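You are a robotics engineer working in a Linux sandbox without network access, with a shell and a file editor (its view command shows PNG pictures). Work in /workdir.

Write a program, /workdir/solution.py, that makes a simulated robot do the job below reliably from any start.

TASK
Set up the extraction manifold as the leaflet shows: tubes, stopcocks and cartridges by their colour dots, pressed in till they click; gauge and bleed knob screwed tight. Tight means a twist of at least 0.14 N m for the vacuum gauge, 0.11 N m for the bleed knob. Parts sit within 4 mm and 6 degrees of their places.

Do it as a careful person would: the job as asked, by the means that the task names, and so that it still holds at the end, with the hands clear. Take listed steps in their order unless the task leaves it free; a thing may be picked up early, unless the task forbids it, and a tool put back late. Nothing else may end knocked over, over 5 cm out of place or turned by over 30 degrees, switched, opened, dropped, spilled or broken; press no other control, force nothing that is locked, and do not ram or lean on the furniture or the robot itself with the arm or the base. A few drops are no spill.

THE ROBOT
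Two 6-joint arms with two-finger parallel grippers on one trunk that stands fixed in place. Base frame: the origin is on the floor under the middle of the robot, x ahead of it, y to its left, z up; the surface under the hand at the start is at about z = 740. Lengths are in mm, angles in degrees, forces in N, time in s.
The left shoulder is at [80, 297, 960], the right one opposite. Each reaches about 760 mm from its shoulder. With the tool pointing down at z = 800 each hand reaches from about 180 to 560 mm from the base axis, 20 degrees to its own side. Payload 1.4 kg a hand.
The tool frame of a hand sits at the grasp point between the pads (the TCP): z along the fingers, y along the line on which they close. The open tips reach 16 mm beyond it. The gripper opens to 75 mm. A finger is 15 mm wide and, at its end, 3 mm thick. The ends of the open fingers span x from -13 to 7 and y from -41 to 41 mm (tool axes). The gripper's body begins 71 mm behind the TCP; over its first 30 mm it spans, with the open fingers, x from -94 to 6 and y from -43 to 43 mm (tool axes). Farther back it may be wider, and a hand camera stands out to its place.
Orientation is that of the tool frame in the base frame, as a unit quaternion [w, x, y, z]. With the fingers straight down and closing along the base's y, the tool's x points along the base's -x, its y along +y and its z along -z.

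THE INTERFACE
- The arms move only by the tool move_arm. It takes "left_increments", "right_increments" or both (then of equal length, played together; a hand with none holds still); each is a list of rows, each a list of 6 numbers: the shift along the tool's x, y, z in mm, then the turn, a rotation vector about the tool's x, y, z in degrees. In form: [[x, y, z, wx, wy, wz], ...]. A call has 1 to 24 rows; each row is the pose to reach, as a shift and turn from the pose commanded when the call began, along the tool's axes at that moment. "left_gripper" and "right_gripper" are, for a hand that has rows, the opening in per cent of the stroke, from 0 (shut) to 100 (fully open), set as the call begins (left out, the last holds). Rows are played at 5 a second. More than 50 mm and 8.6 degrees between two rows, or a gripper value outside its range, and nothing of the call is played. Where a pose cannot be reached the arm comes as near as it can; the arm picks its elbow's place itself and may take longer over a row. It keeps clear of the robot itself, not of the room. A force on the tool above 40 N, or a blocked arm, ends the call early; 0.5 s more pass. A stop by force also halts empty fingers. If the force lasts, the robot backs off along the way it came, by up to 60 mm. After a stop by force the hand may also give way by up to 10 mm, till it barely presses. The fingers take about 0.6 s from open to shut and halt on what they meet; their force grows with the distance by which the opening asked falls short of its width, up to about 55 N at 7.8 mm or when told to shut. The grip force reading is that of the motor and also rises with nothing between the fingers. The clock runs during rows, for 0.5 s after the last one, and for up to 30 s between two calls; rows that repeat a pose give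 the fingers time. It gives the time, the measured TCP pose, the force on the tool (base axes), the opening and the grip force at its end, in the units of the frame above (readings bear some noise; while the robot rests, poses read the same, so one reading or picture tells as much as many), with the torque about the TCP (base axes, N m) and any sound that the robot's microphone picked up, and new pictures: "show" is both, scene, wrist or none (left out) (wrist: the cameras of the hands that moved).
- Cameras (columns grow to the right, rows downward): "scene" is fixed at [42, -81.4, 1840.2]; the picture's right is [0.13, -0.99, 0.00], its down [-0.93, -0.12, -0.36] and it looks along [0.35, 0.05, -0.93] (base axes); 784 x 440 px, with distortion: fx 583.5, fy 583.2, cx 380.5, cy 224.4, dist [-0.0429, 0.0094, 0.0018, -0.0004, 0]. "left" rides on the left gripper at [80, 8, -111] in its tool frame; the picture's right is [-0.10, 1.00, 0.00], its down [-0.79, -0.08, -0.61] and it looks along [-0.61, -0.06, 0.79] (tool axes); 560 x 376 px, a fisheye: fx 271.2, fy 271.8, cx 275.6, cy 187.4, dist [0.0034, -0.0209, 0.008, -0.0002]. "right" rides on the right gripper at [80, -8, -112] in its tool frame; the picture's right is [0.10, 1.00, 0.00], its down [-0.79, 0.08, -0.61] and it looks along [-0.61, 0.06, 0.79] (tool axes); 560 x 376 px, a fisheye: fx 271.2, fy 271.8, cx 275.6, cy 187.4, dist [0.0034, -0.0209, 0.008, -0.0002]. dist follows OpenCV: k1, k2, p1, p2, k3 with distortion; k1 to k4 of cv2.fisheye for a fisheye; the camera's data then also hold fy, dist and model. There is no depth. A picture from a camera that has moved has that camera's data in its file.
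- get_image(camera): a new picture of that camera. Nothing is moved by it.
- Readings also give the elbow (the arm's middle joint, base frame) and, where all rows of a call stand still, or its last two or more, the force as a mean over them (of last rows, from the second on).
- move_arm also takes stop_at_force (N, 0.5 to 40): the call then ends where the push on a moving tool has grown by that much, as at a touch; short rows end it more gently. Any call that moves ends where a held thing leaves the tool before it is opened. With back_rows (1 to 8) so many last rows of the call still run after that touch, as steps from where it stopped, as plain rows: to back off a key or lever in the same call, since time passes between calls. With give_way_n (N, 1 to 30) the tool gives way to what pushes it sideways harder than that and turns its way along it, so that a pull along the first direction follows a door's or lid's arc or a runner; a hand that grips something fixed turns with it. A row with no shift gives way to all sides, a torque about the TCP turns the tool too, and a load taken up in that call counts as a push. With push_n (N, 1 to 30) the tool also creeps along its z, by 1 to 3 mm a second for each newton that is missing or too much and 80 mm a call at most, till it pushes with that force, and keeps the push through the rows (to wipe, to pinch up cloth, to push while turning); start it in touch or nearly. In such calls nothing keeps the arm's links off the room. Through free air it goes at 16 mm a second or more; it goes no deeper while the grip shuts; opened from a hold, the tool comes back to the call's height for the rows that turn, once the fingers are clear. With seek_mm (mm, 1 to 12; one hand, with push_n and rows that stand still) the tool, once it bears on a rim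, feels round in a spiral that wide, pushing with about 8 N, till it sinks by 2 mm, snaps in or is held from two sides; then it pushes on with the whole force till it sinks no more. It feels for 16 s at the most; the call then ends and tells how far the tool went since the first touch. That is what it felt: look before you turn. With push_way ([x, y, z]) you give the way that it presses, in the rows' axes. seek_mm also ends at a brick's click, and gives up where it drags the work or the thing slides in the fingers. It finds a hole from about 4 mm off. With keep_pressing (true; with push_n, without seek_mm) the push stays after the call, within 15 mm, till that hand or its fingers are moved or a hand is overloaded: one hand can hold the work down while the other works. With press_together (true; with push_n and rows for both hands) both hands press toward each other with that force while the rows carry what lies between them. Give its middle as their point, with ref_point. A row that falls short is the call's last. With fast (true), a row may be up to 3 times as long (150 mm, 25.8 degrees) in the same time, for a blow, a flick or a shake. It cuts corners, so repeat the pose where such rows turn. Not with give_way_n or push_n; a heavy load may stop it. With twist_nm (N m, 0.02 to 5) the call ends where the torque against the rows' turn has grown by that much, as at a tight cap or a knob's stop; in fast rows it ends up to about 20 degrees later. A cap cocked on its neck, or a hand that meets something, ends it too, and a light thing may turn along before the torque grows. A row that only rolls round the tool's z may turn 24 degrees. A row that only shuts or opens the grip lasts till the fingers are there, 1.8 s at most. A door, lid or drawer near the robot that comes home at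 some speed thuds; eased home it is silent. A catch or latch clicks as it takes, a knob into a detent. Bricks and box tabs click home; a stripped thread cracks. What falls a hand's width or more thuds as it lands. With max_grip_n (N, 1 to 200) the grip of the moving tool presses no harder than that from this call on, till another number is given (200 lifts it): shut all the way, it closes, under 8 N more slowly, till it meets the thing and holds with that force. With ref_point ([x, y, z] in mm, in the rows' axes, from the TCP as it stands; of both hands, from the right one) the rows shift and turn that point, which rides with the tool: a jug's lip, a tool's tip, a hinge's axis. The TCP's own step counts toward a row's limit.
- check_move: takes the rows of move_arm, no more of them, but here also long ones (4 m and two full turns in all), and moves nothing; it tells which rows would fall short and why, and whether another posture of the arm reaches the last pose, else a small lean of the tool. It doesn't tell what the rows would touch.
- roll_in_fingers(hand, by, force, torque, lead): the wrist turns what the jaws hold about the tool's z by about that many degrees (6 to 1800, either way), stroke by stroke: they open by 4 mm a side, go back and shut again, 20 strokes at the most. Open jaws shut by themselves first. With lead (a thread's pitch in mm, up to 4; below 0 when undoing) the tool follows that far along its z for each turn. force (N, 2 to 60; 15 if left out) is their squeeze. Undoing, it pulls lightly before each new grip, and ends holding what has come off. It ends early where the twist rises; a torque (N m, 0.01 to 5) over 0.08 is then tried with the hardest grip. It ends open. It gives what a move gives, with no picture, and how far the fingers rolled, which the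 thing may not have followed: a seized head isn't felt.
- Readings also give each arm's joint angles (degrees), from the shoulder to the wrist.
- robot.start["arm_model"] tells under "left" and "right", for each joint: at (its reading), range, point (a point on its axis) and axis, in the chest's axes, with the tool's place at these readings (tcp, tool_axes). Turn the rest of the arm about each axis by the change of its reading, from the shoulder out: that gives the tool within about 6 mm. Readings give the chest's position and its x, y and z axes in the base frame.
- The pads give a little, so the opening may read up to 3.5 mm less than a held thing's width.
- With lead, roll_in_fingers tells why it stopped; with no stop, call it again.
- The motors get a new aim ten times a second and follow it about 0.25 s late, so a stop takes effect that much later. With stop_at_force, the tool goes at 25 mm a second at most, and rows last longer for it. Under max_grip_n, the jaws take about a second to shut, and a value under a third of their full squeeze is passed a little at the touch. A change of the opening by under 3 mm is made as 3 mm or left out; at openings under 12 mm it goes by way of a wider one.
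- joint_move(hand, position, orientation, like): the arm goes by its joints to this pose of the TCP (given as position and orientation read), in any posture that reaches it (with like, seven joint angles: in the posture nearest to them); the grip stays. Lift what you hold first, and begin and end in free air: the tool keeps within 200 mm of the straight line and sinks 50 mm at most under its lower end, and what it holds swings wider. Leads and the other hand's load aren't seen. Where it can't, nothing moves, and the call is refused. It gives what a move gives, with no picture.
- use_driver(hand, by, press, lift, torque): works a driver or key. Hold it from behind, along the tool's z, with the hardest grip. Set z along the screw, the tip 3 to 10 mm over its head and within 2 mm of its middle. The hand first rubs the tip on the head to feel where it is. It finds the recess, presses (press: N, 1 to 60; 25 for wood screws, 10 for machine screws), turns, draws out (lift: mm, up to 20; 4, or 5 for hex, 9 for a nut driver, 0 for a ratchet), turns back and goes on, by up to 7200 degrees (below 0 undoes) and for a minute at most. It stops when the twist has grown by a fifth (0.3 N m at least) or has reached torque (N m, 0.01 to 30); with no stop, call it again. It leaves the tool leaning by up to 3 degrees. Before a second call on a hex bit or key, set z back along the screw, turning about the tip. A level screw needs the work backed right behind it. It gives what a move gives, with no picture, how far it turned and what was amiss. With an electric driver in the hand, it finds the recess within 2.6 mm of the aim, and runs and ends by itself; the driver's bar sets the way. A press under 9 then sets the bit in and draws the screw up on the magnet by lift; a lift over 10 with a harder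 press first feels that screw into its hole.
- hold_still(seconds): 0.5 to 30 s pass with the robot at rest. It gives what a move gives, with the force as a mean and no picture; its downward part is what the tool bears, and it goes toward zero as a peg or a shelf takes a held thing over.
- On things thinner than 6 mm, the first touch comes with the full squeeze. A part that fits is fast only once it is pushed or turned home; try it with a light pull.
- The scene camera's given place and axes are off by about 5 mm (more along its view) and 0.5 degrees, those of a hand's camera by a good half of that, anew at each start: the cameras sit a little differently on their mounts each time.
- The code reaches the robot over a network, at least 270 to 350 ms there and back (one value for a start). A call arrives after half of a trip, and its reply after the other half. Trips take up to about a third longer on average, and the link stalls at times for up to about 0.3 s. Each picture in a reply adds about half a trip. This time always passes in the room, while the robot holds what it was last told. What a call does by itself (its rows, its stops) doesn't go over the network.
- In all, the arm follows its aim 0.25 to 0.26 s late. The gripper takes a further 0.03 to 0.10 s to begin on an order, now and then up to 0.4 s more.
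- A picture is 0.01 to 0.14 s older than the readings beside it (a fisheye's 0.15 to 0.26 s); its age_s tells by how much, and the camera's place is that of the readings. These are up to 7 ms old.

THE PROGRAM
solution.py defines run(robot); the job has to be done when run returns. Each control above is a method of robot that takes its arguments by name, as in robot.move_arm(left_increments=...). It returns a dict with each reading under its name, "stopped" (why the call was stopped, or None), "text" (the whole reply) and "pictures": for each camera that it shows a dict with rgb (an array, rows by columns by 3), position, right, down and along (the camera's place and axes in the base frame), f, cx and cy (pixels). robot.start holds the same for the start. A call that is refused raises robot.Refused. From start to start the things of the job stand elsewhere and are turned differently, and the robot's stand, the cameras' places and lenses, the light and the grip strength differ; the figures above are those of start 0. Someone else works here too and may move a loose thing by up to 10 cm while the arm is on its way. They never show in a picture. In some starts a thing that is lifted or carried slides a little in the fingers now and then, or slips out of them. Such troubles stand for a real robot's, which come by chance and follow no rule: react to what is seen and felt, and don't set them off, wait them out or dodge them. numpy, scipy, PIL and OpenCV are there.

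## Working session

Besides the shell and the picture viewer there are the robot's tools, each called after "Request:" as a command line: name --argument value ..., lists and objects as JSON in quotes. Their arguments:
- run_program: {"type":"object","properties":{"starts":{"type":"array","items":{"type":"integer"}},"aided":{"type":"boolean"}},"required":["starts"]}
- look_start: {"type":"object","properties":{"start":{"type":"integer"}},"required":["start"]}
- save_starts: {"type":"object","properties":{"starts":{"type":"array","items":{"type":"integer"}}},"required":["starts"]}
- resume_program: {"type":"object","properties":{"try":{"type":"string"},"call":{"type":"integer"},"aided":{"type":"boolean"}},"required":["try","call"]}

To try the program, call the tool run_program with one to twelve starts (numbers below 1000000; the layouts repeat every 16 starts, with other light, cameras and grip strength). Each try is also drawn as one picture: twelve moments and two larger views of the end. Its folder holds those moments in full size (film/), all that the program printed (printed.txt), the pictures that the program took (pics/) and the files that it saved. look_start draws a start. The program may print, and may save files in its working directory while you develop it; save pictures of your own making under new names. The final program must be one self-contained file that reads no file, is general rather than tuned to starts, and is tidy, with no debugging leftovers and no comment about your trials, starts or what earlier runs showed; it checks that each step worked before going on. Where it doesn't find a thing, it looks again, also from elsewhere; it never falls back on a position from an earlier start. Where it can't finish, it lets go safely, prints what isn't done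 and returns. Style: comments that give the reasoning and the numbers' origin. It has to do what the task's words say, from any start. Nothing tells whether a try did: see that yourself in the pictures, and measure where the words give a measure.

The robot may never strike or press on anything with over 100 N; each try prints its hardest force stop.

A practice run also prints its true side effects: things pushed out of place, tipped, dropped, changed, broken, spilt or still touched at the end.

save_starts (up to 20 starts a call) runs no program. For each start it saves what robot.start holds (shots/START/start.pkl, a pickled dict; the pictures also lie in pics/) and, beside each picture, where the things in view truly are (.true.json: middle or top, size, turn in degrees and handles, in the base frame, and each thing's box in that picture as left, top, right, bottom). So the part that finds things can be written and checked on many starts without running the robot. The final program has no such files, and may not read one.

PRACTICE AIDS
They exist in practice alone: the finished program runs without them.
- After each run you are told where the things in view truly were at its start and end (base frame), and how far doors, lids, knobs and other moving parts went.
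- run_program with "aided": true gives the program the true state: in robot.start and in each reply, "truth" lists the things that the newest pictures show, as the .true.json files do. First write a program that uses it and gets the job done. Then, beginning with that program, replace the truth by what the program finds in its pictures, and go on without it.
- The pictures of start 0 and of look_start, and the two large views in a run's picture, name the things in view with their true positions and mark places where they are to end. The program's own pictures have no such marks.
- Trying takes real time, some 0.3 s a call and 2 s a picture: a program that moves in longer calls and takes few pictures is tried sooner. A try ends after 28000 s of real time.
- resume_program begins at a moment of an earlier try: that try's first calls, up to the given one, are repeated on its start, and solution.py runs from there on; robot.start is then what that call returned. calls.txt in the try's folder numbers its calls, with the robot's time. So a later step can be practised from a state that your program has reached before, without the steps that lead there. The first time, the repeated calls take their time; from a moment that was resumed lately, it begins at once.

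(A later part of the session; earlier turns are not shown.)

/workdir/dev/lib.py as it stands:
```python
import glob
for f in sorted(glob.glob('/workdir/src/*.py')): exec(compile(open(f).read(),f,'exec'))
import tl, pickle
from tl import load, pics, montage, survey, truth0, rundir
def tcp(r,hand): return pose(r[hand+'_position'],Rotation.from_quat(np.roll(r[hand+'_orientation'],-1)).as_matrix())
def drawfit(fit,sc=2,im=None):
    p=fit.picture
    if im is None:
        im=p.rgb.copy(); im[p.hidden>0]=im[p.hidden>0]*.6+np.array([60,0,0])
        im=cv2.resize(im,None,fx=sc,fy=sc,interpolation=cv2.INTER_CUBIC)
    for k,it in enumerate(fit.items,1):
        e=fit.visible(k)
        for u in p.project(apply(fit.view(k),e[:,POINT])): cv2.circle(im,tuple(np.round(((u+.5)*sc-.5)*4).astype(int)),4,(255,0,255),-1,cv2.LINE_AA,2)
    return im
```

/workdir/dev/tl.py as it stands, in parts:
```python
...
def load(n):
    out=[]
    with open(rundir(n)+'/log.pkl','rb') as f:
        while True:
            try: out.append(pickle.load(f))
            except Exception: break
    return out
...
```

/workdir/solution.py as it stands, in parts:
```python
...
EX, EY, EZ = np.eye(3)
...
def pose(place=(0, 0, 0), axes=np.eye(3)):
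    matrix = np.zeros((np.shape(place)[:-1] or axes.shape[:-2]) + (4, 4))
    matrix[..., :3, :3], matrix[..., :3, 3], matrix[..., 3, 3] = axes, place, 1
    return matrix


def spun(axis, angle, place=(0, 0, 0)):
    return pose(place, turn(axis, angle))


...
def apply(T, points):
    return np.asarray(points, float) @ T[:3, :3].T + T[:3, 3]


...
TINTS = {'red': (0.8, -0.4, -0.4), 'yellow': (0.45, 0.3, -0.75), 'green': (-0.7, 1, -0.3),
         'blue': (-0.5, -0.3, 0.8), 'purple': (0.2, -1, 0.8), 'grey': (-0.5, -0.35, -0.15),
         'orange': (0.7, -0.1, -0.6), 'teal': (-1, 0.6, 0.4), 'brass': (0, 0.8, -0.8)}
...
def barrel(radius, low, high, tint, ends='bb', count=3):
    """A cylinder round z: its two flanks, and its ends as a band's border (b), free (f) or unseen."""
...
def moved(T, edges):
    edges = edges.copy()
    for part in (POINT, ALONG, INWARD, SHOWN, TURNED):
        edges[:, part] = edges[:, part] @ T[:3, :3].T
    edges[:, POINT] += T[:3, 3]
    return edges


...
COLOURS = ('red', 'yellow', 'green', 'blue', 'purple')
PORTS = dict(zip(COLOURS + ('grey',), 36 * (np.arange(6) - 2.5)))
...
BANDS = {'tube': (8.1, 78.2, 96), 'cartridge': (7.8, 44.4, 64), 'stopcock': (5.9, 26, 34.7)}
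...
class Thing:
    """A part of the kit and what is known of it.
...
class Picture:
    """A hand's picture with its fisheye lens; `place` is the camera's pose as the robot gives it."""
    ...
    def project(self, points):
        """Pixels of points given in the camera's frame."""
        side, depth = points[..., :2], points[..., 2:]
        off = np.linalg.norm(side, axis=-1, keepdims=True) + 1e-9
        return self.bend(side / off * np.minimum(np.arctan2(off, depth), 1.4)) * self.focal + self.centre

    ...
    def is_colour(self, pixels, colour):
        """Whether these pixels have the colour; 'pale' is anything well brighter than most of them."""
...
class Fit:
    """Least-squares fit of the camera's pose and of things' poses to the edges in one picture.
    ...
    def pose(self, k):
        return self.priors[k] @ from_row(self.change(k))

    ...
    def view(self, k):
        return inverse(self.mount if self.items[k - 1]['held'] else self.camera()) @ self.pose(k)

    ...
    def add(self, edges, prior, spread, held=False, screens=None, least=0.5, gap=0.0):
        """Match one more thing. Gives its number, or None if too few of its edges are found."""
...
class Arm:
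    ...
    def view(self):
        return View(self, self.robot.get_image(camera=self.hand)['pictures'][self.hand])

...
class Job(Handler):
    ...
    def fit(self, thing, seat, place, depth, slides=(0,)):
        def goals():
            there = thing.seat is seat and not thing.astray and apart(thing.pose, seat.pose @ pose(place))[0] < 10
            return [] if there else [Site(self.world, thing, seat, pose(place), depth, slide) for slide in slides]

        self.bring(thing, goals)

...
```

```bash
cd /workdir/dev && cat > t163.py <<'E'
import json,cv2,glob,os,numpy as np
from multiprocessing import Pool
from lib import *
R={204:(482,-116,-87),205:(458,72,-84),206:(511,-85,-84),207:(394,-180,-92),208:(471,-86,-85),209:(407,-87,-87),210:(469,-113,-97),211:(529,-109,-90),212:(507,6,-91),213:(407,-95,-96),214:(485,-174,-92),215:(416,-119,-92)}
def one(s):
    x,y,a=R[s]
    d=f'/workdir/runs/047_start{s}/'; T=spun(2,a,(x,y,750))
    fs=sorted([f for f in glob.glob(d+'pics/*.json') if not os.path.basename(f).startswith('000')],key=lambda f:int(os.path.basename(f).split('_')[0]))
    edges=np.vstack([Thing('rack').edges,moved(pose((0,0,-10)),Thing('tank').edges)]+[moved(pose((PORTS[c],0,4)),barrel(*BANDS['tube'],TINTS[c])) for c in COLOURS[1:]])
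    seen={c:[] for c in COLOURS[1:]}
    for f in fs[len(fs)*2//5:]:
        j=json.load(open(f)); im=cv2.imread(f[:-4]+'png'); j['rgb']=im[:,:,::-1].copy()
        if np.hypot(j['position'][0]-x,j['position'][1]-y)>330: continue
        p=Picture(j); fit=Fit(p,p.place,pose(),[6,6,6,2.5,2.5,2.5])
        if not fit.add(edges,T,[.1]*6,least=.3): continue
        V=fit.view(1)
        for c in COLOURS[1:]:
            q=np.array((PORTS[c],0,91))
            if p.is_colour(p.project(apply(V,q+np.outer((-4,0,4),EZ))),c).mean()>.5: seen[c].append(os.path.basename(f)[:-5])
    return s,seen
with Pool(4) as P:
    for s,seen in P.map(one,list(R)): print(s,{c:(len(v),v[-1:] ) for c,v in seen.items()})
E
timeout 550 python3 t163.py; grep -n "def .*tube" ../solution.py
```

```text
204 {'yellow': (0, []), 'green': (3, ['407_left']), 'blue': (1, ['481_right']), 'purple': (6, ['481_right'])}
205 {'yellow': (1, ['424_left']), 'green': (3, ['413_left']), 'blue': (0, []), 'purple': (4, ['413_left'])}
206 {'yellow': (0, []), 'green': (3, ['352_left']), 'blue': (0, []), 'purple': (4, ['352_left'])}
207 {'yellow': (0, []), 'green': (0, []), 'blue': (0, []), 'purple': (1, ['527_left'])}
208 {'yellow': (1, ['423_right']), 'green': (2, ['359_left']), 'blue': (1, ['423_right']), 'purple': (5, ['423_right'])}
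209 {'yellow': (0, []), 'green': (0, []), 'blue': (0, []), 'purple': (2, ['540_left'])}
210 {'yellow': (2, ['404_left']), 'green': (5, ['404_left']), 'blue': (2, ['404_left']), 'purple': (6, ['404_left'])}
211 {'yellow': (3, ['475_right']), 'green': (5, ['435_left']), 'blue': (1, ['475_right']), 'purple': (7, ['475_right'])}
212 {'yellow': (0, []), 'green': (6, ['438_left']), 'blue': (0, []), 'purple': (9, ['447_left'])}
213 {'yellow': (3, ['473_left']), 'green': (4, ['473_left']), 'blue': (0, []), 'purple': (5, ['459_left'])}
214 {'yellow': (2, ['419_right']), 'green': (1, ['401_right']), 'blue': (1, ['468_right']), 'purple': (3, ['468_right'])}
215 {'yellow': (0, []), 'green': (0, []), 'blue': (0, []), 'purple': (2, ['501_left'])}
315:def tube_shape(colour=None):
2528:    def fit_tube(self, tube):
```

View /workdir/runs/047_start207/film.png

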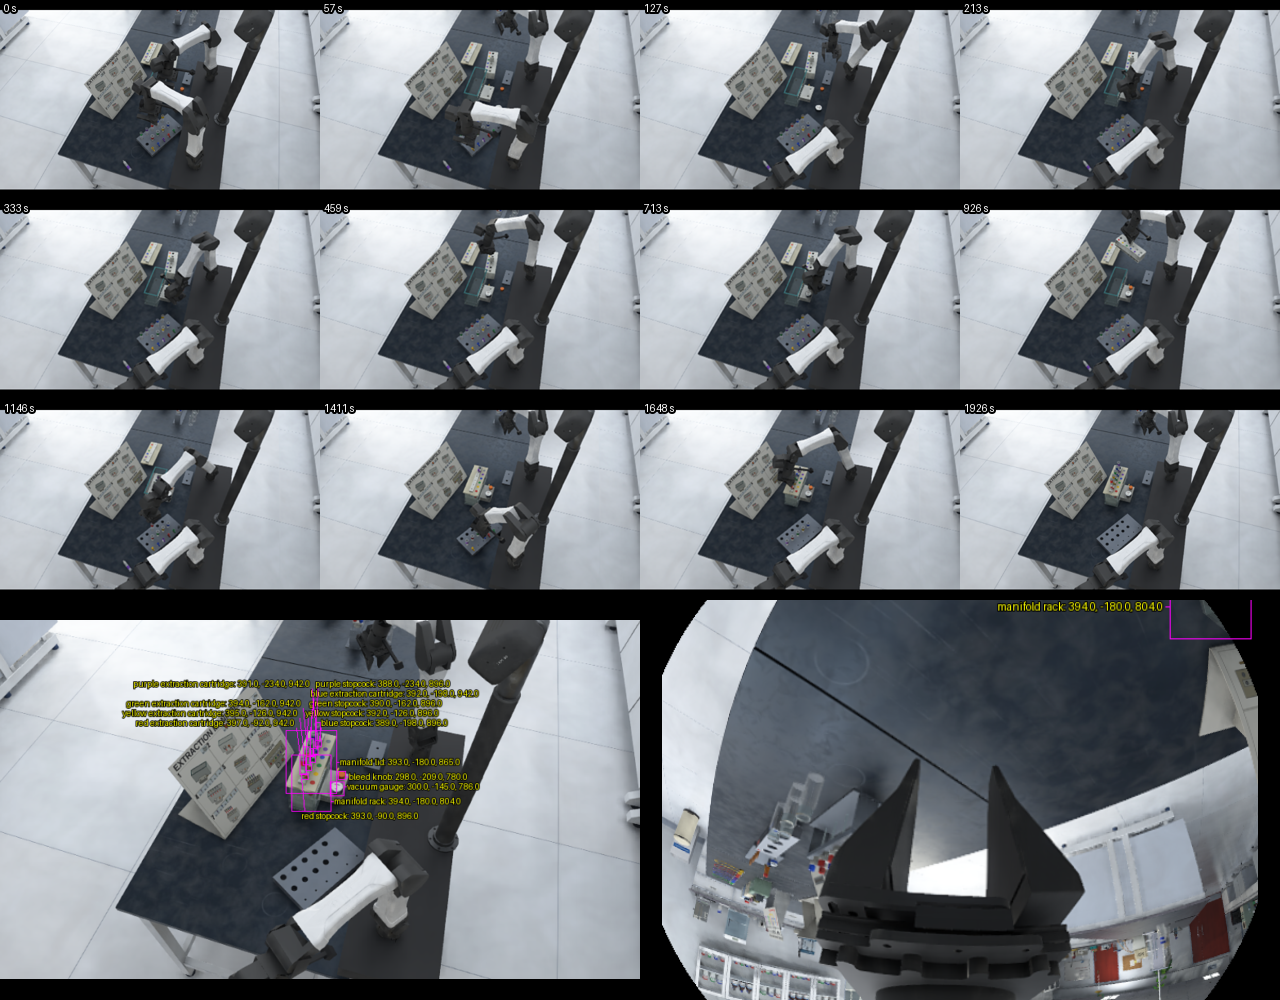

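```bash
cd /workdir && sed -n 2495,2614p solution.py
```

```text
                arm.relax()
                arm.grip(opening)
                world.mishaps.append(arm.place())
                thing.astray = turned < 360
                raise Trouble(f'the fingers slipped off the {thing.name}')
            arm.follow([at(a, depth + pitch * angle / 360) for a in angles[-2::-1]], 0, True, opening=opening)
            # No stroke more than needed: at about 0.5 N m the tank begins to turn on the bench.
            thing.done = np.mean(twists[-2:]) > np.clip(np.median(twists), 0, 0.08) + TIGHT
            if turned >= 360:
                thing.depth = last if thing.done else min(depth, last)
                thing.pose = world.tank.pose @ raised(hole, -thing.depth)
            if thing.done:
                arm.withdraw()
                self.belief.loosen(world.tank, (1.5, 1.5, 0, 0, 0, 1))
                self.confirm(arm, thing)
                return
            # Past the thread's length, a weak twist means that the fingers slip too soon.
            if turned > length + 180:
                squeeze = min(1.1 * squeeze, 45)
        raise Impasse(f'the {thing.name} does not get tight')

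    def fit_into_tank(self, thing, height):
        """The rack and the lid: a picture has to show them in place."""
        tank = self.world.tank
        self.fit(thing, tank, (0, 0, height), TANK_RIM - height)
        arm = min(self.arms.values(), key=lambda some: apart(some.place(), tank.pose)[0])
        for skip in range(3):
            if thing in self.match(self.look_at(apply(tank.pose, (0, 0, 140)), skip) if skip else arm.view())[1]:
                if max(apart(thing.pose, raised(tank.pose, height))) < 4:
                    thing.done = True
                    return
        raise Trouble(f'the {thing.name} does not sit right')

    def fit_tube(self, tube):
        """Where the tank's rim is in the hand's way, a tube slides the last bit down its hole."""
        self.fit(tube, self.world.rack, (PORTS[tube.colour], 0, 4), RACK_TOP - 4, (0, 12, 20, 30))
        tube.done = True

    def stand_up(self, part):
        """A lying part goes into the tray first, while the lid is not yet in the way."""
        with contextlib.suppress(Trouble):
            self.bring(part, lambda: [] if part.seat else free_holes(self.world, part))

    def fit_on_lid(self, part):
        """Stopcocks and the plug go 7 mm into the lid, cartridges 8 mm into the stopcocks."""
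        lid, x = self.world.lid, PORTS[part.colour or 'grey']
        height, depth = (LID_TOP + 20, 8) if part.kind == 'cartridge' else (LID_TOP - 7, 7)
        if part.kind == 'cartridge' and not any(t.kind == 'stopcock' and t.colour == part.colour for t in self.world.riders(lid)):
            raise Impasse(f'the {part.name} has no stopcock to go on')
        if part.seat is lid and not part.astray:
            self.press_again(Site(self.world, part, lid, pose((x, 0, height)), depth))
        else:
            self.fit(part, lid, (x, 0, height), depth)
        if not part.done:
            raise Trouble(f'the {part.name} was not heard to click')

    def press_again(self, site):
        """Press a part that stands loose in its socket. A stopcock can turn there, so it is looked at and turned back."""
        part = site.thing
        if part.kind == 'stopcock':
            self.stands_in(site)
        else:
            self.settle(part, site, pose())
        start = Site(self.world, part, site.seat, inverse(site.seat.pose) @ part.pose, site.depth)
        cost, hand, number = transfer(start, site)
        if np.isinf(cost):
            raise Impasse(f'no hand gets at the {part.name}')
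        arm = self.arms[hand]
        self.seize(arm, start, number)
        arm.line(site.place() @ inverse(start.place()) @ arm.place())
        self.click_home(arm, site)
        self.release(arm, site, pose())

    def attempt(self, step, things):
        """Do a step for each of the things; one that fails is tried again after the others."""
        for _ in range(3):
            for thing in things:
                if not thing.done:
                    try:
                        step(thing)
                    except Trouble as trouble:
                        self.reasons[thing] = trouble
        return all(thing.done for thing in things)

    def assemble(self):
        world = self.world
        # From the far port to the near one, so that nothing is carried over parts that stand already.
        tubes, cartridges, stopcocks = (sorted(world.parts[kind], key=lambda t: -PORTS[t.colour]) for kind in TRAY_ROWS)
        self.attempt(self.fit_valve, [world.gauge, world.knob])
        if self.attempt(lambda rack: self.fit_into_tank(rack, TANK_FLOOR), [world.rack]) and self.attempt(self.fit_tube, tubes):
            for cartridge in cartridges:
                self.stand_up(cartridge)
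            if self.attempt(lambda lid: self.fit_into_tank(lid, LID_HEIGHT), [world.lid]):
                self.attempt(self.fit_on_lid, [world.plug] + stopcocks)
                # A part that fell between the cartridges in the tray can be got at once these are gone.
                self.attempt(self.fit_on_lid, cartridges + [world.plug] + stopcocks)

    def finish(self):
        """Empty hands, out of the way, and a word on what is left."""
        for arm in self.arms.values():
            with contextlib.suppress(Trouble):
                arm.withdraw()
                if arm.load:
                    self.set_down(arm)
                self.travel(arm, PARKED)
        world = self.world
        for thing in world.things:
            if not thing.done and thing not in (world.tank, world.tray, world.stand, world.leaflet):
                print(f'Not done: the {thing.name} ({self.reasons.get(thing, "an earlier step failed")}).')


def run(robot):
    job = Job(robot)
    try:
        job.survey()
        job.assemble()
    except Exception as trouble:
        # Whatever has gone wrong, the hands are still to be emptied and the rest is to be reported.
        print(f'Stopped: {trouble}.')
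    job.finish()
```

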